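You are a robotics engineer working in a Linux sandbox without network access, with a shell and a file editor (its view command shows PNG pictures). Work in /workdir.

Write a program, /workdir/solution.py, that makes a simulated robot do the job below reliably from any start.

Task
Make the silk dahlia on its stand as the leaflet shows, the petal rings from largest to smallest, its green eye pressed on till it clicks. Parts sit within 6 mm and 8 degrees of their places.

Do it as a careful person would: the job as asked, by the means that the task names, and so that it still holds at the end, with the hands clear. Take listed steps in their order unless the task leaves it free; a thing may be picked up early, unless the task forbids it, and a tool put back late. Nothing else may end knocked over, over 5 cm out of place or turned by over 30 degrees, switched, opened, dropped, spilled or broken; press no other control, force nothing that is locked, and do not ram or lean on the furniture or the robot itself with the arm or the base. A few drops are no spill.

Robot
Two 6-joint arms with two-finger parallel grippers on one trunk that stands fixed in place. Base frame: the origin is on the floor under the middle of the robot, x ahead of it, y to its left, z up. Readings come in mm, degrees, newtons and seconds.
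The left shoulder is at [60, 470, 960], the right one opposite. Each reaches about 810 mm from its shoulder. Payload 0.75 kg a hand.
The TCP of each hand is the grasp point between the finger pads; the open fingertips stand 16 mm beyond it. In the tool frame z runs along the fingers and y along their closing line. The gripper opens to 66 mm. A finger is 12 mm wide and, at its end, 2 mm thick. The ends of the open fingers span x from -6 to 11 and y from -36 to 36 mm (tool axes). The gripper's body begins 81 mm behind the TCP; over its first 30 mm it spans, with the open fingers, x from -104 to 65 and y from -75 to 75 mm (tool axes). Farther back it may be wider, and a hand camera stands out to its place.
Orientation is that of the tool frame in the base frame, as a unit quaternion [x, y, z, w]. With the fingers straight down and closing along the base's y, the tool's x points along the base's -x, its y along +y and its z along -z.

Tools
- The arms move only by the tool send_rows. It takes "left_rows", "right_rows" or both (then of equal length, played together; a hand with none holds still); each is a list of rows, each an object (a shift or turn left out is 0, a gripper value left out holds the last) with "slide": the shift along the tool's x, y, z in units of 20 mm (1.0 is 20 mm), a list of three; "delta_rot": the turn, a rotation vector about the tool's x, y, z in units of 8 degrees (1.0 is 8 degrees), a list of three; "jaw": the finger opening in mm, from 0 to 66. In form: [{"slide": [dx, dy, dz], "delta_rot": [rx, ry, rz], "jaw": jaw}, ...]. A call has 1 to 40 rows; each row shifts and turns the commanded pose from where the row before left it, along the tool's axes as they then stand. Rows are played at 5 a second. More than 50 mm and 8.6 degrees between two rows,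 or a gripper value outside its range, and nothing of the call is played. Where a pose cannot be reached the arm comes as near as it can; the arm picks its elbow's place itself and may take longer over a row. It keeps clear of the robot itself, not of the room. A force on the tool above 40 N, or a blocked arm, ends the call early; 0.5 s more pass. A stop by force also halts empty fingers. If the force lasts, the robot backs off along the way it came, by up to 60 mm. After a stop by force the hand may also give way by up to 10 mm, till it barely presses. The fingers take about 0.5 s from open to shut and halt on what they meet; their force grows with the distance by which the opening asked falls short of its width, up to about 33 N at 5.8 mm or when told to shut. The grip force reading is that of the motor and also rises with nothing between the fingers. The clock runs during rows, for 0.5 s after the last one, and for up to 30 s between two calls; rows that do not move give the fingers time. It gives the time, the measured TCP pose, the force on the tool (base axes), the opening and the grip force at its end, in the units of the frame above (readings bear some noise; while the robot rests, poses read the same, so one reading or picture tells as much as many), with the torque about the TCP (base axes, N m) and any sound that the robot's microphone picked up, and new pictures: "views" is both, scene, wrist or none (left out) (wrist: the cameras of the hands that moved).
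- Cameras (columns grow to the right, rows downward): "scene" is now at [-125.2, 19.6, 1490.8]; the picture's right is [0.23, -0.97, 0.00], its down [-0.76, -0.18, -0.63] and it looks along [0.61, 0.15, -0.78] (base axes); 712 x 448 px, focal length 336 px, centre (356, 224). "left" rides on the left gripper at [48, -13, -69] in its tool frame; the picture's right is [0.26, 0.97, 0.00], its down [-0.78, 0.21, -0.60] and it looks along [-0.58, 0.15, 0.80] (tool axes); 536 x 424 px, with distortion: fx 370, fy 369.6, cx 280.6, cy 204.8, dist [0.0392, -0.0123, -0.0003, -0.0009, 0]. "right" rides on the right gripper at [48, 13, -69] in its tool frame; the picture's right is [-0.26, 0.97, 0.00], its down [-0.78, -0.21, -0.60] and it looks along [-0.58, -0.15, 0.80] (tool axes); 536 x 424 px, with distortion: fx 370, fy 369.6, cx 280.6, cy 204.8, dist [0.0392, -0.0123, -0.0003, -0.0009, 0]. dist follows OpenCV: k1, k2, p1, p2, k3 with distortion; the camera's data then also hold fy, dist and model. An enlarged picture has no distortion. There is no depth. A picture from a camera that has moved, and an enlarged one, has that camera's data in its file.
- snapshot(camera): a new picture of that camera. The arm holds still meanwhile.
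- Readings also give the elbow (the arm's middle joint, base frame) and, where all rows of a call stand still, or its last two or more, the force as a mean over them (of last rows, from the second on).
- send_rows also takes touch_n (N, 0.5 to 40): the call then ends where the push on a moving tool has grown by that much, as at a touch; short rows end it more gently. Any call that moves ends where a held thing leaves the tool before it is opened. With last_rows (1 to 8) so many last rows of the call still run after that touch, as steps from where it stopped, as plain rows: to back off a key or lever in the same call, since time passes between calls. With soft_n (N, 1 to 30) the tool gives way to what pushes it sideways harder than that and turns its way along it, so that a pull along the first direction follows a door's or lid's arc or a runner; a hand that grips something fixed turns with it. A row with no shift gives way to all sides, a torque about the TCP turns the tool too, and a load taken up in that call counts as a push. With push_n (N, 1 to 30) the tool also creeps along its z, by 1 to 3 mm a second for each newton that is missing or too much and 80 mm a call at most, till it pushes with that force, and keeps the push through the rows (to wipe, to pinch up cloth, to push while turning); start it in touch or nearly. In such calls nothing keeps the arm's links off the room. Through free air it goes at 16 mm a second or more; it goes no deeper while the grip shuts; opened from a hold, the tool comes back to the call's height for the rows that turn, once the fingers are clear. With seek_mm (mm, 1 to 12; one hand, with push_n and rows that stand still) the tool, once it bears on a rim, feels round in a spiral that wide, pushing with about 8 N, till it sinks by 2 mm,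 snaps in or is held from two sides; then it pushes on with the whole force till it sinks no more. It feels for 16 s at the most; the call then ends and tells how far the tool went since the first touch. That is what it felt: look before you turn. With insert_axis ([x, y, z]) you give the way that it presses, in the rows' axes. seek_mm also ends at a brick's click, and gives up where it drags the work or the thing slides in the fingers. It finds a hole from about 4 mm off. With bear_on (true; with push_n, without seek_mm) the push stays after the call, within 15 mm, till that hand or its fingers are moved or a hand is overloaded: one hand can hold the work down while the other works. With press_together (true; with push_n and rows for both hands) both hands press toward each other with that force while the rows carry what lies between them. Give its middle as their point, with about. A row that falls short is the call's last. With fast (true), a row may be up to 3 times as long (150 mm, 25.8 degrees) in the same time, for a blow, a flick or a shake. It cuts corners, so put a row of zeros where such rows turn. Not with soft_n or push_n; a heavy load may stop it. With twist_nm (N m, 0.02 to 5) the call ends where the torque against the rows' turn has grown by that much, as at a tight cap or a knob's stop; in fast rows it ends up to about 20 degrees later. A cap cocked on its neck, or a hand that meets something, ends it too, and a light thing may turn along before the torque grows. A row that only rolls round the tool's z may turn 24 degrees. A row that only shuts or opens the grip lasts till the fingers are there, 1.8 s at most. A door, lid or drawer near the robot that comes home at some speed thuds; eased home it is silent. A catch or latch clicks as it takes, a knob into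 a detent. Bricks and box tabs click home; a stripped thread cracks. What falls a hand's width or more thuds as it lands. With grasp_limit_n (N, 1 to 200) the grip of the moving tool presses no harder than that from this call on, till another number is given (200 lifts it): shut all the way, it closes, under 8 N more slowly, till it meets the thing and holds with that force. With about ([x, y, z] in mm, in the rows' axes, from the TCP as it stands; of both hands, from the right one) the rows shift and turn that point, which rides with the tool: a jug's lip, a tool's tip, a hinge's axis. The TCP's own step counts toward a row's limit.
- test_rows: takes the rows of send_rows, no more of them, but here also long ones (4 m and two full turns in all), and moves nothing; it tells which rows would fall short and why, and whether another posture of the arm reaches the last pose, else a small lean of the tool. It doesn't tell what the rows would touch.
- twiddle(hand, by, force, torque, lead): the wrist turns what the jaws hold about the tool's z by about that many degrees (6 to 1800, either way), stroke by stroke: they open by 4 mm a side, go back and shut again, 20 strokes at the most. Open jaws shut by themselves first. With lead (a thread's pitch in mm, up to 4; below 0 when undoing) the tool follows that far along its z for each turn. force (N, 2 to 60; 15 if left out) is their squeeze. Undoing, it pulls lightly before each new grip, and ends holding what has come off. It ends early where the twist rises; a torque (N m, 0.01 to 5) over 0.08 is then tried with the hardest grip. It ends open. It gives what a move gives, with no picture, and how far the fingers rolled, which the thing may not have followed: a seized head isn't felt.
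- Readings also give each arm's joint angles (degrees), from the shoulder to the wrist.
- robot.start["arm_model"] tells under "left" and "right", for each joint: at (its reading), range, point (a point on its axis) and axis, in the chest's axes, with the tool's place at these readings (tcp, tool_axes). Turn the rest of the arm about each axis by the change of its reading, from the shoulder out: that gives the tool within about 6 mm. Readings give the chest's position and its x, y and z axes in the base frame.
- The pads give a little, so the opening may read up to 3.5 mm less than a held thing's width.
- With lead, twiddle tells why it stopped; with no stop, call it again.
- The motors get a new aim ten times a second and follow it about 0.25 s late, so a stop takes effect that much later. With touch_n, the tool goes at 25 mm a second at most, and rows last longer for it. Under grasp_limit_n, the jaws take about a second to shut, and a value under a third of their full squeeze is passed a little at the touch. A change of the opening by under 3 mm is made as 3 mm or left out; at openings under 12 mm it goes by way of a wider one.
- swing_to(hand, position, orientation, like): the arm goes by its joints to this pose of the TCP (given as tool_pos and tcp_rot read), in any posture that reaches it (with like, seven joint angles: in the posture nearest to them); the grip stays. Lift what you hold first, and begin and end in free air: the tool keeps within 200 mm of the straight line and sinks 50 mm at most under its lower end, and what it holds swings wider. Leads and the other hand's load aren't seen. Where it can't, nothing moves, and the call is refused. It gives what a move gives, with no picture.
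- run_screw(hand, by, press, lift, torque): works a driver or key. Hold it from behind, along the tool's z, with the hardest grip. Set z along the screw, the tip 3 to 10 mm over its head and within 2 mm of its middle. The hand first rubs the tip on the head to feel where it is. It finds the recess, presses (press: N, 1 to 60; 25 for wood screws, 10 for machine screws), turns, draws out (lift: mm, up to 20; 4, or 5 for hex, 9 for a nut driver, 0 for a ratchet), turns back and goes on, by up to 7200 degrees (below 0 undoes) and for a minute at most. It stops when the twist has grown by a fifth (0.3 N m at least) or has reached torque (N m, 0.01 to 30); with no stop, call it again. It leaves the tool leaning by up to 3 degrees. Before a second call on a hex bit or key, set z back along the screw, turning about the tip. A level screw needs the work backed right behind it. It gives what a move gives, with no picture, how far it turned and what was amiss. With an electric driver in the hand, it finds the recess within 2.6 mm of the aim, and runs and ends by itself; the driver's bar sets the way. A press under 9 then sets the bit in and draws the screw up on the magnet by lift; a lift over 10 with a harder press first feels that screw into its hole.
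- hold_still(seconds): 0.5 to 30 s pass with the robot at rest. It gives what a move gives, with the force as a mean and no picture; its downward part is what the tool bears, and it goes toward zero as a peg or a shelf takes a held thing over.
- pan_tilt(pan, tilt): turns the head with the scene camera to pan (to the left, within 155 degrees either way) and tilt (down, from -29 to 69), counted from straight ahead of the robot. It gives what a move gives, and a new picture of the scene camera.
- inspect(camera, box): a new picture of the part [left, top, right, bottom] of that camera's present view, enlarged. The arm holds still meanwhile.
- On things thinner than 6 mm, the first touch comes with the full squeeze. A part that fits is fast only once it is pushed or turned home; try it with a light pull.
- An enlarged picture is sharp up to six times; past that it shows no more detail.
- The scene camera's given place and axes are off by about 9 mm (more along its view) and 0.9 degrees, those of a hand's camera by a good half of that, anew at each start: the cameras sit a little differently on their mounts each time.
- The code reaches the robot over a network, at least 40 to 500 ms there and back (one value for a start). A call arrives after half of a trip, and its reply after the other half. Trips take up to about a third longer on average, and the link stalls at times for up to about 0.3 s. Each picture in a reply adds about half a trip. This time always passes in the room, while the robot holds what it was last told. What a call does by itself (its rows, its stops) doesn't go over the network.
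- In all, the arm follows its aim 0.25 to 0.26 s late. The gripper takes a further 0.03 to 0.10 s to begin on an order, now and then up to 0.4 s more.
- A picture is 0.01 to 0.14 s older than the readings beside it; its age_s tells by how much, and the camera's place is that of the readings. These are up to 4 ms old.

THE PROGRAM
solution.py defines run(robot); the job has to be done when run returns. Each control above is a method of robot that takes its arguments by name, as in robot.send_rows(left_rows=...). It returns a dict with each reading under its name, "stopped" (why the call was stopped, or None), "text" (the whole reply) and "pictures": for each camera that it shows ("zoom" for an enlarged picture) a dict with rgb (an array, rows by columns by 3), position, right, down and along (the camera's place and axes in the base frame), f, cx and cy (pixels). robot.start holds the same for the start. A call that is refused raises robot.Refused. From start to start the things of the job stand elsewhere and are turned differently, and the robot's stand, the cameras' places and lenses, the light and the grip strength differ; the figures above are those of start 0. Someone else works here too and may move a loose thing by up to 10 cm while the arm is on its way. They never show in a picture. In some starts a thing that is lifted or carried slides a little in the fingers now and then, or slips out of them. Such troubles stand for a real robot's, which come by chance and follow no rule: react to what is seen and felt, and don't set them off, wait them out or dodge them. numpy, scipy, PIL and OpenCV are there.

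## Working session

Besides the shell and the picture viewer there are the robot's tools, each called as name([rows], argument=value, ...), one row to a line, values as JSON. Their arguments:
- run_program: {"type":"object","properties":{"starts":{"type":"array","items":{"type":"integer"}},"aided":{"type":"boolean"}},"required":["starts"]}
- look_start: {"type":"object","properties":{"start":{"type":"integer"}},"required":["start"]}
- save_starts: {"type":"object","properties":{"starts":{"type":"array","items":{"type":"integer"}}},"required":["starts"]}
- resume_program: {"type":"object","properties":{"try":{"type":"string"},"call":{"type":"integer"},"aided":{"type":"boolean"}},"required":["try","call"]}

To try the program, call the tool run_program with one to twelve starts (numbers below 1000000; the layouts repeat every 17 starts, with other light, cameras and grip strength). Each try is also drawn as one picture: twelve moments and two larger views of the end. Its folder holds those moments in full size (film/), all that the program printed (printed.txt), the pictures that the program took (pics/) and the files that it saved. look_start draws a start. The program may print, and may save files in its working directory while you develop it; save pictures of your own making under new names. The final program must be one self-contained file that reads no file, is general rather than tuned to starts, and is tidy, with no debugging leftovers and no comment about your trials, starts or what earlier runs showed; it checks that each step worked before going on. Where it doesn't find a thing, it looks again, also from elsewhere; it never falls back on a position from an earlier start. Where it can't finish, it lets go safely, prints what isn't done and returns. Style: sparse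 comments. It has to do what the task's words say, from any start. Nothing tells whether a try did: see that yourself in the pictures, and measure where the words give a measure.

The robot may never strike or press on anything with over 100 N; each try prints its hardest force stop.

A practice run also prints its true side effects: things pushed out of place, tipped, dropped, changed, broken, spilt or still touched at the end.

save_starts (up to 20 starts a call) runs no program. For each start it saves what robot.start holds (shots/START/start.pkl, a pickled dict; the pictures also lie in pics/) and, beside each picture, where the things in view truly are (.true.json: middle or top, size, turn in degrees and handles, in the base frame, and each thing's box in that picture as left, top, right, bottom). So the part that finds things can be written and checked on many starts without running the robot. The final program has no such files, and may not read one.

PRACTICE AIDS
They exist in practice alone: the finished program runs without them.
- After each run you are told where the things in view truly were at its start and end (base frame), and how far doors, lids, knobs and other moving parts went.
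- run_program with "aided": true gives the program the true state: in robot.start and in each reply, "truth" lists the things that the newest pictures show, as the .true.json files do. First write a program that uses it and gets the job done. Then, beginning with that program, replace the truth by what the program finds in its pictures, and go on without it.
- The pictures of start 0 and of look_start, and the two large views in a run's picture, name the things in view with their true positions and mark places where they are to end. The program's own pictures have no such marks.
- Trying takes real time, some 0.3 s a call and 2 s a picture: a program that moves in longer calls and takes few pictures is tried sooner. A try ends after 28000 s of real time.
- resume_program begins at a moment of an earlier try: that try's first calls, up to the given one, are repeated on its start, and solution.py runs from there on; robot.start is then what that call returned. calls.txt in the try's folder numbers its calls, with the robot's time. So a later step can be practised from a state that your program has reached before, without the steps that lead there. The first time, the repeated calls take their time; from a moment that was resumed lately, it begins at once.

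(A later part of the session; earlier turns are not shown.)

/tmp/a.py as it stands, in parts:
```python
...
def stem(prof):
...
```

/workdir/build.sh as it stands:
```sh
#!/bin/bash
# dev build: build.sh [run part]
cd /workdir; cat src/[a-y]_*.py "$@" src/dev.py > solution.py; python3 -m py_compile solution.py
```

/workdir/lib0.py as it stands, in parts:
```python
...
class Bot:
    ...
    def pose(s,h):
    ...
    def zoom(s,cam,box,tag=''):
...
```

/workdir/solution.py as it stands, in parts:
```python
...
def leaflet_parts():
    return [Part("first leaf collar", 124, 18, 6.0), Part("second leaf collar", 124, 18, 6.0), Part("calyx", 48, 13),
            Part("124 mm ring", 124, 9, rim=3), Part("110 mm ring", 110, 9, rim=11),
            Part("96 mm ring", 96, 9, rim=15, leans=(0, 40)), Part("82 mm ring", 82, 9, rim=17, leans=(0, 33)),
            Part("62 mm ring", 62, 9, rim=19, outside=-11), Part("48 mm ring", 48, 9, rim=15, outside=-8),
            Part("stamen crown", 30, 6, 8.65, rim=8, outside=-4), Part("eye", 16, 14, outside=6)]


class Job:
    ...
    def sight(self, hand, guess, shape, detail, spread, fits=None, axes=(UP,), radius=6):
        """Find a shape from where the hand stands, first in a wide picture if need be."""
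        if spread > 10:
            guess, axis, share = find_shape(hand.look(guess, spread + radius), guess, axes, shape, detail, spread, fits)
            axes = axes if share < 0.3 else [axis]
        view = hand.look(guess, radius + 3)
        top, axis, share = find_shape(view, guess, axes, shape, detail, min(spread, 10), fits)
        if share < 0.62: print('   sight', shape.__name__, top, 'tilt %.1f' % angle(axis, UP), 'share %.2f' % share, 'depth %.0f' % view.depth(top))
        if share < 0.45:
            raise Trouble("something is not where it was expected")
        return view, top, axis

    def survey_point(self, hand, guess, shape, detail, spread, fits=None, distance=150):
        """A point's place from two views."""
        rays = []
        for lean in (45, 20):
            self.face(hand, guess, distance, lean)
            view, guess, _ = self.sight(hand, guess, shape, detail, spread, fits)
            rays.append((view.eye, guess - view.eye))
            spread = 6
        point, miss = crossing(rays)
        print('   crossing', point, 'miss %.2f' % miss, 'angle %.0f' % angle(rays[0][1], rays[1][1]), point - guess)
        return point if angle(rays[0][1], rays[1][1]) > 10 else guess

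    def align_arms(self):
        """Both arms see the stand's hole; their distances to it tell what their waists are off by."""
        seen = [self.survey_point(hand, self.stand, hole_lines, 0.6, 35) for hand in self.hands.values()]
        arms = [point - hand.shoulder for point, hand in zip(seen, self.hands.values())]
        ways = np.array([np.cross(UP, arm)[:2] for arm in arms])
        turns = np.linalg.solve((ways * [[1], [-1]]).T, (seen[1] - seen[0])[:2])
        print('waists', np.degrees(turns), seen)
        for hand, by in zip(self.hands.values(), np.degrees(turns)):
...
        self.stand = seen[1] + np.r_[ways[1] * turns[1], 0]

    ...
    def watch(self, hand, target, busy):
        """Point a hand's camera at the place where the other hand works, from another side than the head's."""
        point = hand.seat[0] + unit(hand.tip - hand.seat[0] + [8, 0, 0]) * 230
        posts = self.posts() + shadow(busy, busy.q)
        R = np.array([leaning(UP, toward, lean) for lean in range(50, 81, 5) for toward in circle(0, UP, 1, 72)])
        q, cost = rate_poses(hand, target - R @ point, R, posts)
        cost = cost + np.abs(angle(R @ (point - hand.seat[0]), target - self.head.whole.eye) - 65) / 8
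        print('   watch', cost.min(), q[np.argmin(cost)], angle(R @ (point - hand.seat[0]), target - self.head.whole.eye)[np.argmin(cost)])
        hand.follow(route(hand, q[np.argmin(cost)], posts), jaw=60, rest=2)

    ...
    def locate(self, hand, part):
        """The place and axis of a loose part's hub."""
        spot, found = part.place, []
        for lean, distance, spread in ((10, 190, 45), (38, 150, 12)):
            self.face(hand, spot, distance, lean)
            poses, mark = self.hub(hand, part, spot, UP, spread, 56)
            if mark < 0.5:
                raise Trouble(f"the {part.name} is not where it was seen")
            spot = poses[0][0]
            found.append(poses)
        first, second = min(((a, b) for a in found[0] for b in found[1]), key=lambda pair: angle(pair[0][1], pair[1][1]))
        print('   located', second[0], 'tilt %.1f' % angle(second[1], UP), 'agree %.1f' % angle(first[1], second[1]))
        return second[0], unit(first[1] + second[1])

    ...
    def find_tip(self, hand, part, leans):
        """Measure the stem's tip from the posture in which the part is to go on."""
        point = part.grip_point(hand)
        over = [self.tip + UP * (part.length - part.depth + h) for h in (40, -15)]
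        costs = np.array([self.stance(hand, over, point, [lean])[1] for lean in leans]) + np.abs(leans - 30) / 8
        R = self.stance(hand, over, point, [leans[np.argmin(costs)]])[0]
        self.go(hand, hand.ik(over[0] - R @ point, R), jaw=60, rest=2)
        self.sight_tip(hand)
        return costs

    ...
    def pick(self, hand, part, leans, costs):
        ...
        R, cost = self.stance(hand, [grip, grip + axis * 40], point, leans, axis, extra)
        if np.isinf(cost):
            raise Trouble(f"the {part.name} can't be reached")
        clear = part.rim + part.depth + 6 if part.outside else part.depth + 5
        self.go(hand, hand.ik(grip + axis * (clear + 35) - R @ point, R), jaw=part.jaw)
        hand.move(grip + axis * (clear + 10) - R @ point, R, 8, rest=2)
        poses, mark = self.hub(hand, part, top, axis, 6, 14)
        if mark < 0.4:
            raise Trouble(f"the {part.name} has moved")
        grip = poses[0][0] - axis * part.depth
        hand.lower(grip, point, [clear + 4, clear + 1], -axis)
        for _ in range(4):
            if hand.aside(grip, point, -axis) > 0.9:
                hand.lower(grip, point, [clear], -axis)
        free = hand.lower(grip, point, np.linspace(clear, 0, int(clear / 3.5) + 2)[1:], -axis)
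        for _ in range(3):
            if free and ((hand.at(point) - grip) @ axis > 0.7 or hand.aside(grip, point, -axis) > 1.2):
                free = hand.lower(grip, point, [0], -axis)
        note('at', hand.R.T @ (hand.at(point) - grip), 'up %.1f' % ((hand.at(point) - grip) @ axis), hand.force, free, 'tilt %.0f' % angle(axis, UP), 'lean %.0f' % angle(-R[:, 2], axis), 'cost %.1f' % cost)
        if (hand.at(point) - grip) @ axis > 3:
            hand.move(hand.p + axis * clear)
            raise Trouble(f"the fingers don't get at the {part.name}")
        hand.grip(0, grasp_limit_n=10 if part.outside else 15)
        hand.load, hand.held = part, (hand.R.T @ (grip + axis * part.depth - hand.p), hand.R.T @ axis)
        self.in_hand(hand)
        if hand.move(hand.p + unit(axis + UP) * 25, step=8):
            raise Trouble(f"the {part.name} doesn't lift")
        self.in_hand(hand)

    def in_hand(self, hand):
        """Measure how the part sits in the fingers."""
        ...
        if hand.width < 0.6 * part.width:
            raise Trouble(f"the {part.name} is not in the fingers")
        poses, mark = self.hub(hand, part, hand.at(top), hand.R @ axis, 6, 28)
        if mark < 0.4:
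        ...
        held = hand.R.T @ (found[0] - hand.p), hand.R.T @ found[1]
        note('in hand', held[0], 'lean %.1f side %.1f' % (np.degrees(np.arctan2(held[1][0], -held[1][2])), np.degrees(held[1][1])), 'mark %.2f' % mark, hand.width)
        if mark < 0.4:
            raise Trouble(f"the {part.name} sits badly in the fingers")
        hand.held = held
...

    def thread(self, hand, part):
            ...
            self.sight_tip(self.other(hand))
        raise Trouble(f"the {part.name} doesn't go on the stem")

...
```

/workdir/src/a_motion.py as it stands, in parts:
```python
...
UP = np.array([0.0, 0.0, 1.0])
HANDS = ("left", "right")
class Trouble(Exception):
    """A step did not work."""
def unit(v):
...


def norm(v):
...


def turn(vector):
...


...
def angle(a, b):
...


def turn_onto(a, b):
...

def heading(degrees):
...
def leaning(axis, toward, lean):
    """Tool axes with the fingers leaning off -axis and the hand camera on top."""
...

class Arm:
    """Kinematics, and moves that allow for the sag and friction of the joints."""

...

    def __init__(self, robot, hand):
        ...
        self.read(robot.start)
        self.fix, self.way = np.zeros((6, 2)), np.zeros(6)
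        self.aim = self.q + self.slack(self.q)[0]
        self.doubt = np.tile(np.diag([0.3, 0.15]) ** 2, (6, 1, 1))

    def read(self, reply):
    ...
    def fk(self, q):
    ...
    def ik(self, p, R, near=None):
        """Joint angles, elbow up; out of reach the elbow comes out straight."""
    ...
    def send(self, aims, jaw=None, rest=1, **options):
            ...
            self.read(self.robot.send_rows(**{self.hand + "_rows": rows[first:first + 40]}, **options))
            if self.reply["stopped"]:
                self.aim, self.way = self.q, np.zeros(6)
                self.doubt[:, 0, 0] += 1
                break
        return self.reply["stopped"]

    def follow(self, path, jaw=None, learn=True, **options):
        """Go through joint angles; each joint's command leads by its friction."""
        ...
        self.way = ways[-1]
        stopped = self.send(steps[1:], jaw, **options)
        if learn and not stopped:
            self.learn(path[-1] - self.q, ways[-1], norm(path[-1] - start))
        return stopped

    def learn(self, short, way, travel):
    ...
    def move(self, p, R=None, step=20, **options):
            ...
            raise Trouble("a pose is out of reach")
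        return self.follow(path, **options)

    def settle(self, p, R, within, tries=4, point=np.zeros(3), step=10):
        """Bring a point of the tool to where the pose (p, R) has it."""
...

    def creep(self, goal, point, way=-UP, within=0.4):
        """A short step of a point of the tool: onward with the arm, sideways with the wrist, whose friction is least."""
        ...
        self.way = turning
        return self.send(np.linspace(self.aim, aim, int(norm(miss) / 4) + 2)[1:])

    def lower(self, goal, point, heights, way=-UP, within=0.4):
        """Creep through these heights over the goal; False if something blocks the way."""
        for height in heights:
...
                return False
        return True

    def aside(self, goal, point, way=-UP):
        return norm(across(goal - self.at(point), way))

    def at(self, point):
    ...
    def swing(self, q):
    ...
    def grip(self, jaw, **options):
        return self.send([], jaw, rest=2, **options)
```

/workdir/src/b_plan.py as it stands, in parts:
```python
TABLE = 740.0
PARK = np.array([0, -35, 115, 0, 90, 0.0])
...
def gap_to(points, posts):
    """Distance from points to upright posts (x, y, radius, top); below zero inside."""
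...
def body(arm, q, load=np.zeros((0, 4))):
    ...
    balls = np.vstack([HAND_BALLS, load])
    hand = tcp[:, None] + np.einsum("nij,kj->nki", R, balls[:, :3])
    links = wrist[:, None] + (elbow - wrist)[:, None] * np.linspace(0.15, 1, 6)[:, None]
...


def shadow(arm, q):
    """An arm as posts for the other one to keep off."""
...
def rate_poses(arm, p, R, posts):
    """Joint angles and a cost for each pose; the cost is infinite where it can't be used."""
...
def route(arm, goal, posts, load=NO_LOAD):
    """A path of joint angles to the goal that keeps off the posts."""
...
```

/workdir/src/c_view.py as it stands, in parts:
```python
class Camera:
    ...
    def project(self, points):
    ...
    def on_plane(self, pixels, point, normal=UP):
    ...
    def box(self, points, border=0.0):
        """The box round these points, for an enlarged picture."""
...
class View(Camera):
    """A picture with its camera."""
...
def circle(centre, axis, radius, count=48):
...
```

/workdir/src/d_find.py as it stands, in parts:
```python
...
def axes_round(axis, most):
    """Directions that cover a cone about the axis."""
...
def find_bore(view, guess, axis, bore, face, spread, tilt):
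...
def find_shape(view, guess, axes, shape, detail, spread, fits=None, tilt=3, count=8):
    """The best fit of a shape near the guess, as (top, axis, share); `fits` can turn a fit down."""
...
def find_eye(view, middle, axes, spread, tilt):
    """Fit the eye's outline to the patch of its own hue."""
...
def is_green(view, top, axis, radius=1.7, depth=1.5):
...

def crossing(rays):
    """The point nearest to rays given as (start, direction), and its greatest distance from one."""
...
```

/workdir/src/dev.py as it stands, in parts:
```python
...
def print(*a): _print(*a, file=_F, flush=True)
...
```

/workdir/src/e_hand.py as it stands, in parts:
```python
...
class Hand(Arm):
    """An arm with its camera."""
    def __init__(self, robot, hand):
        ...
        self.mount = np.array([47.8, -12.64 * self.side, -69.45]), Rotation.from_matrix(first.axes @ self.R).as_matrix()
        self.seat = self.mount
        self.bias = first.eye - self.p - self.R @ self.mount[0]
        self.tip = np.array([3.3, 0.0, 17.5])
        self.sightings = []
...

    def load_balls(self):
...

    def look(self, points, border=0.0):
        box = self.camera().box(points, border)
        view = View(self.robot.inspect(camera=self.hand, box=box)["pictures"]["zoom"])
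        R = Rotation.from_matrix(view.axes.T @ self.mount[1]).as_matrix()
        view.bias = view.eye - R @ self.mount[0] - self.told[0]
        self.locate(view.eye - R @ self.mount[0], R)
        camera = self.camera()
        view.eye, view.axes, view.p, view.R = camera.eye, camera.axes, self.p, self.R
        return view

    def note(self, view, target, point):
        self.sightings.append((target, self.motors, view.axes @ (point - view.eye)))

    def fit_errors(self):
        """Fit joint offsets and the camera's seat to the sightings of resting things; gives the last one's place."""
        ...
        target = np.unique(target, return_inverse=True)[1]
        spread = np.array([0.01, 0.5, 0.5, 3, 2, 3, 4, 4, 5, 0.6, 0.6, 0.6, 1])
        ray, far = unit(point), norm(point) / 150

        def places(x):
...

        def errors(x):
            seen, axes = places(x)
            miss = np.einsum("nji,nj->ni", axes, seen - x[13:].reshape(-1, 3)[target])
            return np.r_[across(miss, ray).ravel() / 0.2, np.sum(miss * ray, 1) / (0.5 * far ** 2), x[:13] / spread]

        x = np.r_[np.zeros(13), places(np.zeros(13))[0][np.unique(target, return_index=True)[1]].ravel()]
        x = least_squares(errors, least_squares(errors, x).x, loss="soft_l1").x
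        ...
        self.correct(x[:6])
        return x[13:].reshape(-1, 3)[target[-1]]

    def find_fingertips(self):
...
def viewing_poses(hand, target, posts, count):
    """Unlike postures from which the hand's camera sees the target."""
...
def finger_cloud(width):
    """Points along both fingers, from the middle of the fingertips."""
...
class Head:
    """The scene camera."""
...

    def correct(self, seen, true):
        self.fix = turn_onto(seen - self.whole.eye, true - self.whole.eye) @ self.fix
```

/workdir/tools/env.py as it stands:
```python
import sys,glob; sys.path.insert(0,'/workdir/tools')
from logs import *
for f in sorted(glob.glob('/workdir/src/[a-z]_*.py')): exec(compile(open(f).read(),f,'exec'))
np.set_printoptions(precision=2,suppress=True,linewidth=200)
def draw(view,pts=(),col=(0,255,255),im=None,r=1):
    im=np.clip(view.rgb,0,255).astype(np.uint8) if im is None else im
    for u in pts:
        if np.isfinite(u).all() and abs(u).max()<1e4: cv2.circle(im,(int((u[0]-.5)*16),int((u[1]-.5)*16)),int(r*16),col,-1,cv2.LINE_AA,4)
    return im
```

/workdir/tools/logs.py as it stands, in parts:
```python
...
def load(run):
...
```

View /tmp/m.png

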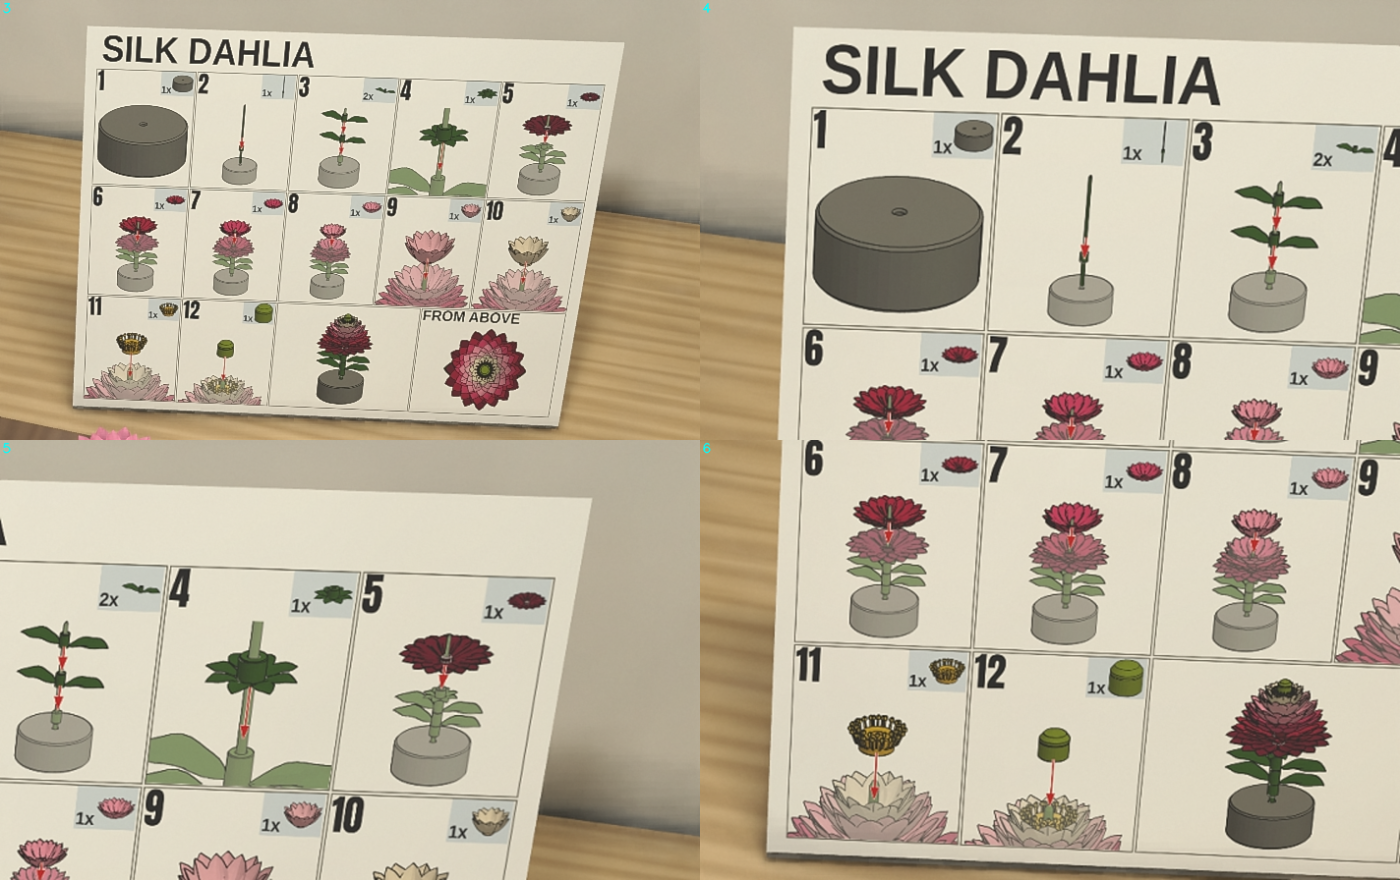

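```bash
cd /workdir && cat > src/g_job.py <<'EOF'


KNOB = 122.0
STEM_LENGTH = 178.0
TIP_HEIGHT = 143.5
TRIES = 6


class Part:
    """A loose part. Depths count down from the top of its hub; `outside` is the depth of a grip round the whole of it."""

    def __init__(self, name, size, length, face=6.4, rim=0, lean=44, outside=None):
        self.name, self.size, self.length, self.face, self.rim = name, size, length, face, rim
        self.leans = np.arange(lean, -1, -3)
        self.outside = outside is not None
        self.depth = outside if self.outside else 4.6 if length < 10 else 6
        self.width = size if self.outside else 13
        self.jaw = min(size + 12, 66) if self.outside else 22
        self.place, self.tried = None, []

    def grip_point(self, hand):
        return hand.tip - ([0, 0, 2] if self.outside else [3.6, 0, 0])


def leaflet_parts():
    return [Part("first leaf collar", 124, 18, 6.0), Part("second leaf collar", 124, 18, 6.0), Part("calyx", 48, 12),
            Part("124 mm ring", 124, 9, rim=3), Part("110 mm ring", 110, 9, rim=11),
            Part("96 mm ring", 96, 9, rim=15, lean=39), Part("82 mm ring", 82, 9, rim=17, lean=33),
            Part("62 mm ring", 62, 9, rim=19, outside=-11), Part("48 mm ring", 48, 9, rim=15, outside=-8),
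            Part("stamen crown", 30, 6, 8.65, rim=8, outside=-4), Part("eye", 16, 14, lean=60, outside=5.5)]


class Job:
    def __init__(self, robot):
        self.robot = robot
        self.hands = [Hand(robot, name) for name in HANDS]
        self.stem, self.parts = Part("stem", 13, STEM_LENGTH), leaflet_parts()
        self.eye = self.parts[-1]
        self.loose = [self.stem, *self.parts]
        self.head = self.table = self.stand = self.block = self.tip = None
        self.stack, self.tries = 0.0, 0

    def other(self, hand):
        return self.hands[hand is self.hands[0]]

    def posts(self):
        """What stands up from the table, as (x, y, radius, top)."""
        if self.table is None:
            return []
        posts = self.table.walls + [(*self.stand[:2], 52, self.stand[2])]
        if self.block is not None:
            posts.append((*self.block[:2], 24, self.block[2]))
        if self.tip is not None:
            posts += [(*self.tip[:2], 6, self.tip[2] + 5), (*self.tip[:2], 64, self.tip[2] - 110 + self.stack)]
        elif self.stem.place is not None:
            posts.append((*self.stem.place[:2], 8, self.stem.place[2]))
        return posts

    def go(self, hand, q, **options):
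        other = self.other(hand)
        if norm(other.q - PARK) > 8:
            other.follow(route(other, PARK, self.posts() + shadow(hand, hand.q), other.load_balls()))
        hand.follow(route(hand, q, self.posts(), hand.load_balls()), **options)

    def rate(self, hand, spots, point, R):
        """The cost of bringing a point of the tool to each of the spots, for many tool axes."""
        rated = [rate_poses(hand, spot - R @ point, R, self.posts()) for spot in spots]
        rolls = np.array([q[:, 5] for q, _ in rated])
        return np.max([cost for _, cost in rated], 0) + np.ptp(rolls, 0) / 20 + np.abs(rolls[0]) / 150

    def stance(self, hand, spots, point, R, extra=0.0):
        cost = self.rate(hand, spots, point, R) + extra
        if np.isinf(cost.min()):
            raise Trouble(f"a place is out of the {hand.hand} hand's reach")
        return R[np.argmin(cost)]

    def face(self, hand, target, distance, lean=23, axis=UP):
        """Bring the hand's camera before the target; at a lean of 23 it looks along the axis."""
        point = hand.before_camera(distance)
        R, leans = leanings(axis, np.arange(-12, 64, 5))
        extra = np.abs(leans - lean) / 4 + norm(hand.ik(target - R @ point, R) - hand.q) / 100
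        R = self.stance(hand, [target], point, R, extra)
        self.go(hand, hand.ik(target - R @ point, R), jaw=None if hand.load else 60, rest=2)

    def sight(self, camera, what, guess, spread, axis=UP):
        """Find a feature of the stem or the stand, first in a wide picture if need be."""
        shape, detail, radius, fits = FEATURES[what]
        if spread > 10:
            guess = find_shape(camera.look(guess, spread + radius), guess, [axis], shape, detail, spread, fits)[0]
        view = camera.look(guess, radius + 3)
        point, _, share = find_shape(view, guess, [axis], shape, detail, min(spread, 10), fits)
        if share < 0.62: note('   sight', what, point, 'share %.2f' % share)
        if share < 0.45:
            raise Trouble(f"the {what} is not where it was expected")
        return view, point

    def measure(self, hand, what, guess, spread, distance=140):
        """A feature's place from two views."""
        rays = []
        for lean in (48, 20):
            self.face(hand, guess, distance, lean)
            view, guess = self.sight(hand, what, guess, spread)
            rays.append((view.eye, guess - view.eye))
            spread = 6
        return crossing(rays)[0] if angle(rays[0][1], rays[1][1]) > 12 else guess

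    def calibrate(self, hand):
        """Learn the arm's and its camera's errors by looking at one hub from many postures."""
        hand.forget()
        near = sorted((part for part in self.parts[2:9] if part.place is not None),
                      key=lambda part: abs(norm(part.place[:2] - hand.shoulder[:2]) - 470))
        part = near[self.tries % 3]
        spot, biases, misses = part.place, [], 0
        for q in viewing_poses(hand, spot, self.posts(), 11):
            self.go(hand, q, jaw=60, rest=3)
            poses, mark = self.hub(hand, part, spot, UP, 35, 45)
            biases.append(hand.view.bias)
            misses = 0 if mark > 0.6 else misses + 1
            if misses == 3:
                break
            if not misses:
                spot, scatter = hand.fit_errors(poses[0][0])
        note('calibrated', hand.hand, part.name, len(hand.sightings), hand.zero, 'scatter %.2f' % scatter if hand.sightings else '')
        if len(hand.sightings) < 8 or scatter > 1.0:
            raise Trouble(f"the {part.name} did not serve to calibrate the {hand.hand} arm")
        hand.bias = np.median(biases, 0)
        self.go(hand, PARK + [0, 0, 0, 0, -15, 0])
        hand.find_fingertips()

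    def align(self):
        """Both arms see the stand's hole; their distances to it tell what their waists are off by."""
        seen = [self.measure(hand, "stand's hole", self.stand, 35) for hand in self.hands]
        ways = np.array([np.cross(UP, point - hand.shoulder)[:2] for point, hand in zip(seen, self.hands)])
        turns = np.degrees(np.linalg.solve((ways * [[1], [-1]]).T, (seen[1] - seen[0])[:2]))
        note('waists', turns, seen[0][2], seen[1][2])
        if np.abs(turns).max() > 4.5:
            raise Trouble("the arms disagree about the stand")
        for hand, by in zip(self.hands, turns):
            hand.correct(hand.zero + [by, 0, 0, 0, 0, 0])
        hole = seen[1] + np.r_[ways[1] * np.radians(turns[1]), 0]
        self.go(self.hands[1], PARK)
        self.head.correct(self.sight(self.head, "stand's hole", self.stand, 30)[1], hole)
        self.stand = hole
        self.survey()

    def watch(self, hand, target):
        """Point a hand's camera at the place where the other hand works, from another side than the head's."""
        point, busy = hand.before_camera(230), self.other(hand)
        posts = self.posts() + shadow(busy, busy.q)
        R = leanings(UP, range(50, 81, 5))[0]
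        q, cost = rate_poses(hand, target - R @ point, R, posts)
        cost = cost + np.abs(angle(R @ (point - hand.seat[0]), target - self.head.whole.eye) - 65) / 8
        if np.isinf(cost.min()):
            raise Trouble("the stand can't be watched")
        hand.follow(route(hand, q[np.argmin(cost)], posts), jaw=60, rest=2)

    def take_stem(self, hand):
        tip = self.stem.place
        if tip is None:
            raise Trouble("the stem is not to be seen")
        self.face(hand, tip, 150, 44)
        view, knob = self.sight(hand, "stem's knob", tip - UP * KNOB, 35)
        knob = view.on_plane(view.project(knob), tip - UP * KNOB)
        view, tip = self.sight(hand, "stem's tip", knob + UP * KNOB, 9)
        way = unit(knob - view.eye)
        along = (tip - view.eye) @ way
        axis = unit(tip - view.eye - way * (along + np.sqrt(KNOB ** 2 - norm(view.eye + way * along - tip) ** 2)))
        self.block, self.stem.place = tip - axis * 152, tip - UP * 50
        point, grip = hand.tip - [0, 0, 3], tip - axis * 22
        R = self.stance(hand, [grip, grip + UP * 60], point, leanings(axis, [44])[0])
        self.go(hand, hand.ik(grip + axis * 45 - R @ point, R), jaw=60, rest=2)
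        view, tip = self.sight(hand, "stem's tip", tip, 6, axis)
        grip = view.on_plane(view.project(tip), grip + axis * 22) - axis * 22
        hand.move(grip + axis * 16 - R @ point, R, 10, jaw=24)
        hand.lower(grip, point, [10, 6, 3, 1, 0, 0], -axis)
        note('stem', 'tilt %.1f' % angle(axis, UP), hand.at(point) - grip)
        hand.grip(0, grasp_limit_n=200)
        hand.load, self.stem.place = self.stem, None
        hand.held = hand.R.T @ (grip + axis * 22 - hand.p), unit(hand.R.T @ axis * [1, 0, 1])
        self.stem_in_hand(hand)
        hand.move(hand.p + axis * 55, step=8, rest=2)

    def stem_in_hand(self, hand):
        tip, axis = hand.held
        if not 2 < hand.width < 7:
            raise Trouble("the stem is not in the fingers")
        tip = hand.R.T @ (self.sight(hand, "stem's tip", hand.at(tip), 9, hand.R @ axis)[1] - hand.p)
        note('stem in hand', tip, hand.width)
        hand.held = tip, axis
        return tip - axis * STEM_LENGTH

    def plant_stem(self, hand):
        """The fingers hide the stem's foot from their own camera, so the other hand and the head watch it."""
        other, axis = self.other(hand), hand.held[1]
        end = self.stem_in_hand(hand)
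        R = self.stance(hand, [self.stand + UP * 25, self.stand - UP * 35], end, leanings(UP, [lean_of(axis)])[0])
        R = turn_onto(R @ axis, UP) @ R
        self.go(hand, hand.ik(self.stand + UP * 25 - R @ end, R), rest=2)
        end = self.stem_in_hand(hand)
        self.watch(other, self.stand)
        holes = [self.sight(camera, "stand's hole", self.stand, 10) for camera in (other, self.head)]
        for height in (12, 5, 4):
            rays = []
            for camera, (view, hole) in zip((other, self.head), holes):
                shift = self.stand - view.on_plane(view.project(hole), self.stand)
                view = camera.look(hand.at(end) - shift, 20)
                foot, _, share = find_shape(view, hand.at(end) - shift, [UP], foot_lines, 0.3, 16)
                rays.append((view.eye + shift, foot - view.eye))
            foot, miss = crossing(rays)
            note('foot', foot - self.stand, 'miss %.2f' % miss, foot - hand.at(end))
            if miss > 1.5:
                raise Trouble("the stem's foot is not to be seen")
            end = hand.R.T @ (foot - hand.p)
            hand.held = hand.held[0], unit(hand.held[0] - end)
            if height > 10:
                R = turn_onto(hand.R @ hand.held[1], UP) @ hand.R
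                hand.move(self.stand + UP * height - R @ end, R, 6)
            hand.lower(self.stand, end, [height] * 2)
        hand.lower(self.stand, end, [1, -3, -7, -12, -18, -24, -30], within=0.9)
        note('planted', hand.at(end) - self.stand, hand.force)
        if (hand.at(end) - self.stand)[2] > -24:
            hand.move(hand.p + UP * 40)
            raise Trouble("the stem doesn't go into the stand")
        hand.release(60)
        self.tip = self.stand + UP * TIP_HEIGHT
        hand.move(hand.p + UP * 45)

    def set_stem(self):
        hand = self.hands[1]
        if self.tip is None:
            if hand.load is None:
                self.take_stem(hand)
            self.plant_stem(hand)
        other = self.other(hand)
        tip = self.measure(hand, "stem's tip", self.tip, 10, 130)
        note('tip', tip - self.stand)
        if abs(tip[2] - self.stand[2] - TIP_HEIGHT) > 4:
            raise Trouble("the stem is not down in the stand")
        other.correct(other.zero, tip - self.measure(other, "stem's tip", tip, 9, 130))
        self.tip = tip
        self.loose.remove(self.stem)

    def hub(self, hand, part, spot, axis, spread, tilt):
        """Two poses (top, axis) of a part that one picture leaves open, and a mark up to 1."""
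        if part is self.eye:
            return self.eye_pose(hand, spot, axis, spread, tilt)
        if spread > 6:
            poses, _ = find_bore(hand.look(spot, spread + 8), spot, axis, 3.0, part.face, spread, tilt)
            spot, axis, tilt = *poses[0], 14
        return find_bore(hand.look(spot, 10), spot, axis, 3.0, part.face, 6, tilt)

    def eye_pose(self, hand, top, axis, spread, tilt):
        middle = top - 7 * axis
        if spread > 6:
            middle = find_eye(hand.look(middle, spread + 10), middle, [axis], spread, 20)[0]
        view = hand.look(middle, 15)
        axes = axes_round(axis, 14) if tilt < 30 else [UP, *circle(0, UP, 1, 12)]
        middle, axis, share = find_eye(view, middle, axes, 6, 10)
        if tilt >= 30 and abs(axis[2]) > 0.7:
            up = axis * np.sign(axis[2])
            axis = -up if find_bore(view, middle + 7 * up, up, 2.7, 7.4, 5, 14)[1] > 0.6 else up
            middle, axis, share = find_eye(view, middle, [axis], 4, 10)
        return [(middle + 7 * axis, axis)] * 2, share

    def locate(self, hand, part):
        """The top and axis of a loose part, from two views that agree."""
        spot, found, ways = part.place, [], [UP, *unit(UP + circle(0, UP, 0.53, 6))]
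        while ways:
            try:
                self.face(hand, spot, 150 if found else 180, axis=ways.pop(0))
            except Trouble:
                continue
            poses, mark = self.hub(hand, part, spot, UP, 12 if found else 40, 56)
            note('   view', poses[0][0] - part.place, 'tilt %.0f %.0f mark %.2f' % (angle(poses[0][1], UP), angle(poses[1][1], UP), mark))
            if mark < 0.5:
                continue
            sight = unit(hand.view.eye - poses[0][0])
            for (top, axis), (earlier, earlier_sight) in sorted(((a, b) for a in poses for b in found),
                                                                key=lambda pair: angle(pair[0][1], pair[1][0][1])):
                if angle(sight, earlier_sight) > 12 and angle(axis, earlier[1]) < 9 and norm(top - earlier[0]) < 6:
                    axis = unit(axis + earlier[1])
                    return top, UP * np.sign(axis[2]) if abs(axis[2]) > 0.997 else axis
            found += [(pose, sight) for pose in poses]
            spot = poses[0][0] - (7 * (poses[0][1] - UP) if part is self.eye else 0)
            ways.sort(key=lambda way: min(angle(way, pose[1]) for pose in poses) + norm(way - heading(hand.q[0] + 180)) * 10)
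        raise Trouble(f"the {part.name} is not where it was seen")

    def over_stem(self, part):
        return [self.tip + UP * (part.length - part.depth + height) for height in (40, -15)]

    def placing_costs(self, hand, part):
        R, leans = leanings(UP, part.leans)
        return R, self.rate(hand, self.over_stem(part), part.grip_point(hand), R) + np.abs(leans - 30) / 8

    def sight_tip(self, hand):
        view, tip = self.sight(hand, "stem's tip", self.tip, 9)
        self.tip = view.on_plane(view.project(tip), self.tip)

    def find_tip(self, hand, part):
        """Measure the stem's tip from the posture in which the part is to go on."""
        R, costs = self.placing_costs(hand, part)
        R = R[np.argmin(costs)]
        self.go(hand, hand.ik(self.over_stem(part)[0] - R @ part.grip_point(hand), R), jaw=60, rest=2)
        self.sight_tip(hand)

    def choose_grasp(self, hand, part, grip, axis, way):
        point = part.grip_point(hand)
        if axis[2] < -0.5:
            R, costs = leanings(axis, [-138, -135, 135, 138])[0], 0.0
        else:
            R = leanings(axis, part.leans)[0]
            costs = np.repeat(self.placing_costs(hand, part)[1].reshape(len(part.leans), -1).min(1), len(R) // len(part.leans))
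        near = [(*other.place[:2], min(other.size / 2, 50), other.place[2] + other.rim)
                for other in self.loose if other is not part and other.place is not None]
        fingers = grip + np.einsum("nij,kj->nki", R, finger_cloud(part.jaw) + hand.tip - point)
        gap = np.minimum(gap_to(fingers, self.posts() + near), fingers[..., 2] - TABLE + 9).min(1)
        costs = costs + (np.maximum(12 - gap, 0) / 3) ** 2
        for closing in part.tried:
            costs = costs + 8 * np.abs(R[:, :, 1] @ closing) ** 8
        R = self.stance(hand, [grip, grip - way * 40], point, R, costs)
        part.tried.append(R[:, 1])
        return R

    def pick(self, hand, part):
        top, axis = self.locate(hand, part)
        depth = part.depth if axis[2] > -0.5 else part.length - part.depth
        way = -UP if part is self.eye else -axis
        point, grip = part.grip_point(hand), top - axis * depth
        R = self.choose_grasp(hand, part, grip, axis, way)
        clear = part.rim + part.depth + 7 if part.outside else part.depth + 5
        self.go(hand, hand.ik(grip - way * (clear + 35) - R @ point, R), jaw=part.jaw)
        hand.move(grip - way * (clear + 10) - R @ point, R, 8, rest=2)
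        poses, mark = self.hub(hand, part, top, axis, 6, 14)
        if mark < 0.4:
            raise Trouble(f"the {part.name} has moved")
        grip = poses[0][0] - (poses[0][1] if part is self.eye else axis) * depth
        hand.lower(grip, point, [clear + 4, clear + 1], way)
        hand.hover(grip, point, clear, 0.9, way)
        free = hand.lower(grip, point, np.linspace(clear, 0, int(clear / 3.5) + 2)[1:], way, 0.7)
        for _ in range(4):
            if free and ((grip - hand.at(point)) @ way > 0.7 or hand.aside(grip, point, way) > 1.2):
                free = hand.lower(grip, point, [0], way, 0.7)
        note('at', hand.R.T @ (hand.at(point) - grip), 'up %.1f' % ((grip - hand.at(point)) @ way), hand.force, free, 'tilt %.0f' % angle(axis, UP), 'lean %.0f' % angle(-R[:, 2], axis))
        if (grip - hand.at(point)) @ way > 3:
            raise Trouble(f"the fingers don't get at the {part.name}")
        hand.unload()
        hand.grip(0, grasp_limit_n=200 if part is self.eye else 10 if part.outside else 15)
        hand.load, hand.held = part, (hand.R.T @ (grip + axis * depth - hand.p), hand.R.T @ axis)
        self.in_hand(hand)
        hand.move(hand.p + unit(UP - way) * 28, step=8, rest=2)
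        self.in_hand(hand)

    def in_hand(self, hand):
        """Measure how the part sits in the fingers; gives the lower end of its bore, and its axis."""
        part, (top, axis) = hand.load, hand.held
        if hand.width < 0.6 * part.width:
            raise Trouble(f"the {part.name} is not in the fingers")
        poses, mark = self.hub(hand, part, hand.at(top), hand.R @ axis, 6, 28)
        if mark < 0.4:
            poses, mark = self.hub(hand, part, hand.at(top), hand.R @ axis, 16, 28 if part is self.eye else 56)
        found = min(poses, key=lambda pose: angle(pose[1], hand.R @ axis))
        held = hand.R.T @ (found[0] - hand.p), hand.R.T @ found[1]
        if mark < 0.6 or norm(held[0] - top) > 1 or angle(held[1], axis) > 4: note('in hand', held[0], 'moved %.1f turned %.1f' % (norm(held[0] - top), angle(held[1], axis)), 'lean %.1f side %.1f' % (lean_of(held[1]), np.degrees(held[1][1])), 'mark %.2f' % mark, hand.width)
        if mark < 0.4:
            raise Trouble(f"the {part.name} sits badly in the fingers")
        hand.held = held
        return held[0] - held[1] * part.length, held[1]

    def bring_over(self, hand, part):
        """Carry the held part to just above the stem's tip; gives the lower end of its bore."""
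        for _ in range(3):
            top, axis = hand.held
            end = top - axis * part.length
            R = leanings(UP, [lean_of(axis)])[0]
            R = R @ turn_onto(axis, R[0].T @ UP)
            R = self.stance(hand, [self.tip + UP * 40, self.tip - UP * 15], end, R)
            self.go(hand, hand.ik(self.tip + UP * 40 - R @ end, R), rest=2)
            end, now = self.in_hand(hand)
            if angle(now, axis) < 8:
                R = turn_onto(R @ now, UP) @ R
                hand.move(self.tip + UP * 22 - R @ end, R, 6)
                hand.lower(self.tip, end, [15, 10, 7, 5])
                end, now = self.in_hand(hand)
                if angle(hand.R @ now, UP) < 6:
                    hand.hover(self.tip, end, 3.5, 0.5)
                    return end
        raise Trouble(f"the {part.name} doesn't keep still in the fingers")

    def sink(self, hand, end, depth):
        """Go down over the tip; False if the part lands on it."""
        note('hover', hand.at(end) - self.tip)
        for _ in range(9):
            height = (hand.at(end) - self.tip)[2]
            if height < -depth or not hand.lower(self.tip, end, [height - 2.5], within=0.9 if height > 1 else 5):
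                break
        return (hand.at(end) - self.tip)[2] < -depth

    def slide_on(self, hand, part, end):
        """Lower the part along the stem, and let it go once the tip shows through it."""
        if not self.sink(hand, end, 3):
            return False
        deep = min(45, KNOB - self.stack - 8)
        hand.lower(self.tip, end, np.linspace(-5, -deep, int(deep / 7) + 2)[1:])
        share = find_shape(hand.look(self.tip, 9), self.tip, [UP], tip_lines, 0.14, 6, is_green)[2]
        note('down', hand.at(end) - self.tip, hand.force, 'share %.2f' % share)
        return share > 0.45 and (hand.at(end) - self.tip)[2] < -part.length - 1

    def press_on(self, hand, part, end):
        """Push the eye home in the grip: let go before the click, it would spring off."""
        self.sink(hand, end, 1.5)
        for _ in range(25):
            if hand.heard_click or hand.force[2] > 26:
                break
            height = (hand.at(end) - self.tip)[2]
            hand.creep(self.tip + UP * (height - 3), end, within=0.8 if height < -2.5 else 5)
        note('pressed', hand.at(end) - self.tip, hand.force)
        return hand.heard_click

    def put_on(self, part):
        if part.place is None:
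            raise Trouble(f"the {part.name} is not to be seen")
        hand = min(self.hands, key=lambda hand: norm(part.place - hand.shoulder))
        self.find_tip(hand, part)
        self.pick(hand, part)
        if (hand.R @ hand.held[1])[2] < -0.5:
            raise Trouble(f"the {part.name} lay upside down")
        for _ in range(4):
            end = self.bring_over(hand, part)
            hand.heard_click = False
            if (self.press_on if part is self.eye else self.slide_on)(hand, part, end):
                break
            note('MISS', hand.at(end) - self.tip, hand.force)
            hand.look(hand.at(hand.held[0]), 12)
            hand.move(hand.p + UP * (self.tip[2] + 25 - hand.at(end)[2]), step=8)
            self.face(self.other(hand), self.tip, 130)
            self.sight_tip(self.other(hand))
        else:
            raise Trouble(f"the {part.name} doesn't go on the stem")
        hand.release(part.jaw)
        self.loose.remove(part)
        self.stack += part.length
        hand.move(hand.p + UP * (self.tip[2] + 30 - hand.at(end)[2]), step=12)
        top = self.stand + (self.tip - self.stand) * (1 - (KNOB - self.stack) / TIP_HEIGHT)
        self.face(hand, top, 170, 55)
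        self.robot.tag = ('top', part.name, top, hand.camera().eye, hand.camera().axes)
        hand.look(top, 18)
        self.robot.tag = None

    def set_down(self, hand):
        """Put what a hand holds on a free spot of the table, as near upright as can be; the stem is laid flat."""
        part, (top, axis) = hand.load, hand.held
        middle = top - axis * part.length / 2
        spot = self.table.free_spot(hand.shoulder, max(part.size, part.length) / 2)
        R = leanings(UP, np.arange(-80, 81, 2))[0][::3]
        tilts = angle(R @ axis, UP)
        rim = np.vstack([circle(top + axis * part.rim, axis, part.size / 2), circle(top - axis * part.length, axis, 8)])
        heights = -((rim - middle) @ R[:, 2].T).min(0)
        spots = spot + UP * heights[:, None]
        R = self.stance(hand, [spots, spots + UP * 40], middle, R, np.abs(tilts - 90 * (part is self.stem)) / 2)
        spot = spot - UP * ((rim - middle) @ R[2]).min()
        note('set down', part.name, spot, 'tilt %.0f' % angle(R @ axis, UP))
        self.go(hand, hand.ik(spot + UP * 45 - R @ middle, R))
        hand.move(spot + UP * 15 - R @ middle, R, 8)
        hand.lower(spot, middle, [10, 6, 3, 1, 0, -1, -2])
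        hand.release(min(hand.width + 14, 66))

    def recover(self):
        for hand in self.hands:
            hand.grip(None)
            if hand.load and hand.width < 2:
                hand.load = None
            if not hand.load:
                hand.grip(max(hand.width, 22))
            hand.rise(35)
            if hand.load and hand.load is not self.stem:
                self.set_down(hand)
                hand.rise(35)
        self.go(min(self.hands, key=lambda hand: hand.p[2]), PARK)
        self.survey()

    def attempt(self, step, *args):
        print('==', step.__name__, [getattr(a, 'name', None) or a.hand for a in args])
        for self.tries in range(TRIES):
            try:
                if self.tries:
                    self.recover()
                return step(*args)
            except (Trouble, self.robot.Refused) as trouble:
                reason = trouble
                note('TROUBLE', trouble)
        raise Trouble(reason)

    def begin(self):
        for hand in self.hands:
            hand.swing(PARK)
        self.head = Head(self.robot)
        self.survey()

    def work(self):
        self.begin()
        for hand in self.hands:
            self.attempt(self.calibrate, hand)
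        self.attempt(self.align)
        self.attempt(self.set_stem)
        for part in self.parts:
            self.attempt(self.put_on, part)
        self.go(self.hands[1], PARK)
        self.survey()


def run(robot):
    Job(robot).work()
EOF
cat > /tmp/stub.py <<'EOF'


class Table:
    def free_spot(s, shoulder, radius):
        G = np.array([(x, y) for x in range(330, 640, 10) for y in range(-520, 540, 10)], float)
        gap = np.min([norm(G - p[:2]) - r for p, r in s.things], 0) - radius
        for t in s.boards:
            d = np.abs((G - t['centre'][:2]) @ turn([0, 0, t['yaw']])[:2, :2]) - np.array(t['size'][:2]) / 2
            gap = np.minimum(gap, d.max(1) - radius)
        k = np.argmin(np.maximum(30 - gap, 0) * 10 + np.abs(norm(G - shoulder[:2]) - 480))
        return np.r_[G[k], 737]


def survey(self):
    self.robot.tag = 'survey'
    self.head.tiles(); self.robot.snapshot(camera='scene')
    self.robot.tag = None
    T = self.robot.log[-1]['r']['truth']
    def get(k, size=None): return [t for t in T if k in t['name'] and (size is None or t['size'][0] == size)]
    stand = np.array(get('stand')[0]['centre']) + UP * 20
    if self.stand is None or norm(self.stand - stand) > 15: self.stand = stand
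    self.table = Table(); self.table.walls = []
    for t in get('leaflet'):
        for k in range(-3, 4): self.table.walls.append((*(np.array(t['centre']) + heading(t['yaw']) * 60 * k)[:2], 75, 1005))
    self.table.boards = get('board')
    self.table.things = [(np.array(t['centre']), t['size'][0] / 2) for t in T if 'board' not in t['name']]
    collars = [t for t in get('collar') if t['centre'][2] < 800]
    P = [get('stem')] + [collars[:1], collars[-1:]] + [get('calyx')] + [get('ring', s) for s in (124, 110, 96, 82, 62, 48)] + [get('crown'), get('eye')]
    for part, t in zip([self.stem] + self.parts, P):
        if part in self.loose and not any(h.load is part for h in self.hands):
            old = part.place
            part.place = np.r_[t[0]['centre'][:2], 748 + part.length] if t else None
            if t and (old is None or norm(old[:2] - part.place[:2]) > 5) and self.robot.n > 20: note('SURVEY', part.name, old, t[0]['centre'], t[0].get('tilt'))
            if not t: note('SURVEY no', part.name)
Job.survey = survey
EOF
python3 - <<'EOF'
s=open('/workdir/src/a_motion.py').read()
s=s.replace('''class Arm:''','''def leanings(axis, leans):
    """Tool axes for these leans toward all sides, and the lean of each."""
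    return np.array([leaning(axis, toward, lean) for lean in leans for toward in circle(0, axis, 1, 72)]), np.repeat(leans, 72)


def lean_of(axis):
    """The lean of the fingers against an axis that is given in the tool's frame."""
    return np.degrees(np.arctan2(axis[0], -axis[2]))


class Arm:''')
s=s.replace('''            if self.reply["stopped"]:
                self.aim, self.way = self.q, np.zeros(6)
                self.doubt[:, 0, 0] += 1
                break
        return self.reply["stopped"]
''','''            self.heard_click |= any(word in str(self.reply.get("heard")) for word in ("snap", "click"))
            if self.reply["stopped"]:
                self.aim, self.way = self.q, np.zeros(6)
                self.doubt[:, 0, 0] += 1
                raise Trouble(self.reply["stopped"])
''').replace("        self.fix, self.way = np.zeros((6, 2)), np.zeros(6)\n","        self.fix, self.way, self.heard_click = np.zeros((6, 2)), np.zeros(6), False\n")
s=s.replace('''        stopped = self.send(steps[1:], jaw, **options)
        if learn and not stopped:
            self.learn(path[-1] - self.q, ways[-1], norm(path[-1] - start))
        return stopped
''','''        self.send(steps[1:], jaw, **options)
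        self.learn(path[-1] - self.q, ways[-1], norm(path[-1] - start))
''').replace("jaw=None, learn=True, **options","jaw=None, **options")
a=s.index('    def settle(self'); b=s.index('    def creep(self')
s=s[:a]+'''    def rise(self, height):
        """Go straight up, or up and inward where the arm is stretched."""
        self.move(self.p + UP * height - heading(self.q[0]) * height * (self.q[2] < 35), step=10)

'''+s[b:]
s=s.replace("        return self.follow(path, **options)","        self.follow(path, **options)").replace("        return self.send(np.linspace(self.aim","        self.send(np.linspace(self.aim").replace("        return self.send([], jaw","        self.send([], jaw")
s=s.replace('''            if self.creep(goal - way * height, point, way, within) or self.force[2] > 6.5:
''','''            self.creep(goal - way * height, point, way, within)
            if self.force[2] > 6.5:
''')
s=s.replace('''    def aside(self''','''    def hover(self, goal, point, height, within, way=-UP):
        for _ in range(8):
            if self.aside(goal, point, way) > within:
                self.creep(goal - way * height, point, way)

    def unload(self):
        """Take the push off the tool, so that it doesn't jump when it comes free."""
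        if self.force[2] > 4:
            self.follow([self.q])

    def aside(self''')
open('/workdir/src/a_motion.py','w').write(s)

s=open('/workdir/src/e_hand.py').read()
s=s.replace('''        self.seat = self.mount
''','').replace('''        self.sightings = []
        self.load = self.held = None
''','''        self.load = self.held = self.view = None
        self.forget()

    def forget(self):
        self.seat, self.sightings = self.mount, []
        self.correct(np.zeros(6))

    def release(self, jaw):
        self.unload()
        self.load = None
        self.grip(jaw)

    def before_camera(self, distance):
        """A point that the camera sees just above the fingertips."""
        return self.seat[0] + unit(self.tip - self.seat[0] + [8, 0, 0]) * distance
''').replace('''        view.eye, view.axes, view.p, view.R = camera.eye, camera.axes, self.p, self.R
''','''        view.eye, view.axes, self.view = camera.eye, camera.axes, view
''')
a=s.index('    def note(self'); b=s.index('        spread = np.array([0.01')
s=s[:a]+'''    def fit_errors(self, seen):
        """Add a sighting of a resting point and fit the joints' offsets and the camera's seat; gives its place and scatter."""
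        self.sightings.append((self.motors, self.view.axes @ (seen - self.view.eye)))
        motors, point = (np.array(column) for column in zip(*self.sightings))
'''+s[b:]
s=s.replace("seen - x[13:].reshape(-1, 3)[target])","seen - x[13:])").replace("places(np.zeros(13))[0][np.unique(target, return_index=True)[1]].ravel()]","places(np.zeros(13))[0][0]]")
s=s.replace("        return x[13:].reshape(-1, 3)[target[-1]]","        return x[13:], 0.2 * np.sort(norm(errors(x)[:3 * len(point)].reshape(-1, 3)))[-2:][0]")
s=s.replace('''    def correct(self, seen, true):''','''    def tiles(self):
        """Enlarged pictures that cover the table."""
        pixels = self.camera().project(np.array([(x, y, TABLE) for x in AREA[0] for y in AREA[1]]))
        low, high = np.maximum(pixels.min(0), 0), np.minimum(pixels.max(0), self.whole.size)
        half = self.whole.size / 8
        spots = [np.linspace(a + h, b - h, int(np.ceil((b - a) / (1.95 * h)))) for a, b, h in zip(low, high, half)]
        return [self.zoom([x - half[0], y - half[1], x + half[0], y + half[1]]) for x in spots[0] for y in spots[1]]

    def correct(self, seen, true):''').replace('''    def look(self, points, border=0.0):
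        view = View(self.robot.inspect(camera="scene", box=self.camera().box(points, border))["pictures"]["zoom"])
        view.axes = view.axes @ self.fix.T
        return view
''','''    def zoom(self, box):
        view = View(self.robot.inspect(camera="scene", box=[float(edge) for edge in box])["pictures"]["zoom"])
        view.axes = view.axes @ self.fix.T
        return view

    def look(self, points, border=0.0):
        return self.zoom(self.camera().box(points, border))
''')
open('/workdir/src/e_hand.py','w').write(s)
s=open('/workdir/src/b_plan.py').read()
s=s.replace("PARK =","AREA = (200, 880), (-640, 660)\nPARK =")
open('/workdir/src/b_plan.py','w').write(s)
s=open('/workdir/src/d_find.py').read()
s=s.replace('''def crossing(''','''FEATURES = {"stem's tip": (tip_lines, 0.14, 6, is_green),
            "stem's knob": (knob_lines, 0.8, 8, lambda *fit: is_green(*fit, 5, 0)),
            "stand's hole": (hole_lines, 0.6, 6, None)}


def crossing(''')
open('/workdir/src/d_find.py','w').write(s)
EOF
./build.sh /tmp/stub.py; cat > /tmp/e.py <<'EOF'
exec(open('/workdir/tools/env.py').read())
class Rb: pass
for n in list(range(19))+[35]:
    rb=Rb(); rb.start=pickle.load(open(f'shots/{n}/start.pkl','rb'))
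    o=[]
    for h in HANDS:
        A=Arm(rb,h); P,R=A.fk(np.linspace(A.q,PARK,20)); o+=[int(P[0,2]),int(P[:,2].min())]
    print(o,end='')
EOF
python3 /tmp/e.py
```

```text
[964, 964, 994, 994][996, 996, 1028, 1028][1032, 1032, 986, 986][964, 964, 1078, 1078][1050, 1050, 1094, 1094][964, 964, 1039, 1039][1038, 1038, 987, 987][1042, 1042, 1084, 1084][964, 964, 1007, 1007][1042, 1042, 1057, 1057][1070, 1070, 1001, 1001][1026, 1026, 1048, 1048][1048, 1048, 1084, 1084][1075, 1075, 1056, 1056][1080, 1080, 1041, 1041][1022, 1022, 1029, 1029][1000, 1000, 996, 996][984, 984, 995, 995][1053, 1053, 995, 995][1037, 1037, 1096, 1095]
```

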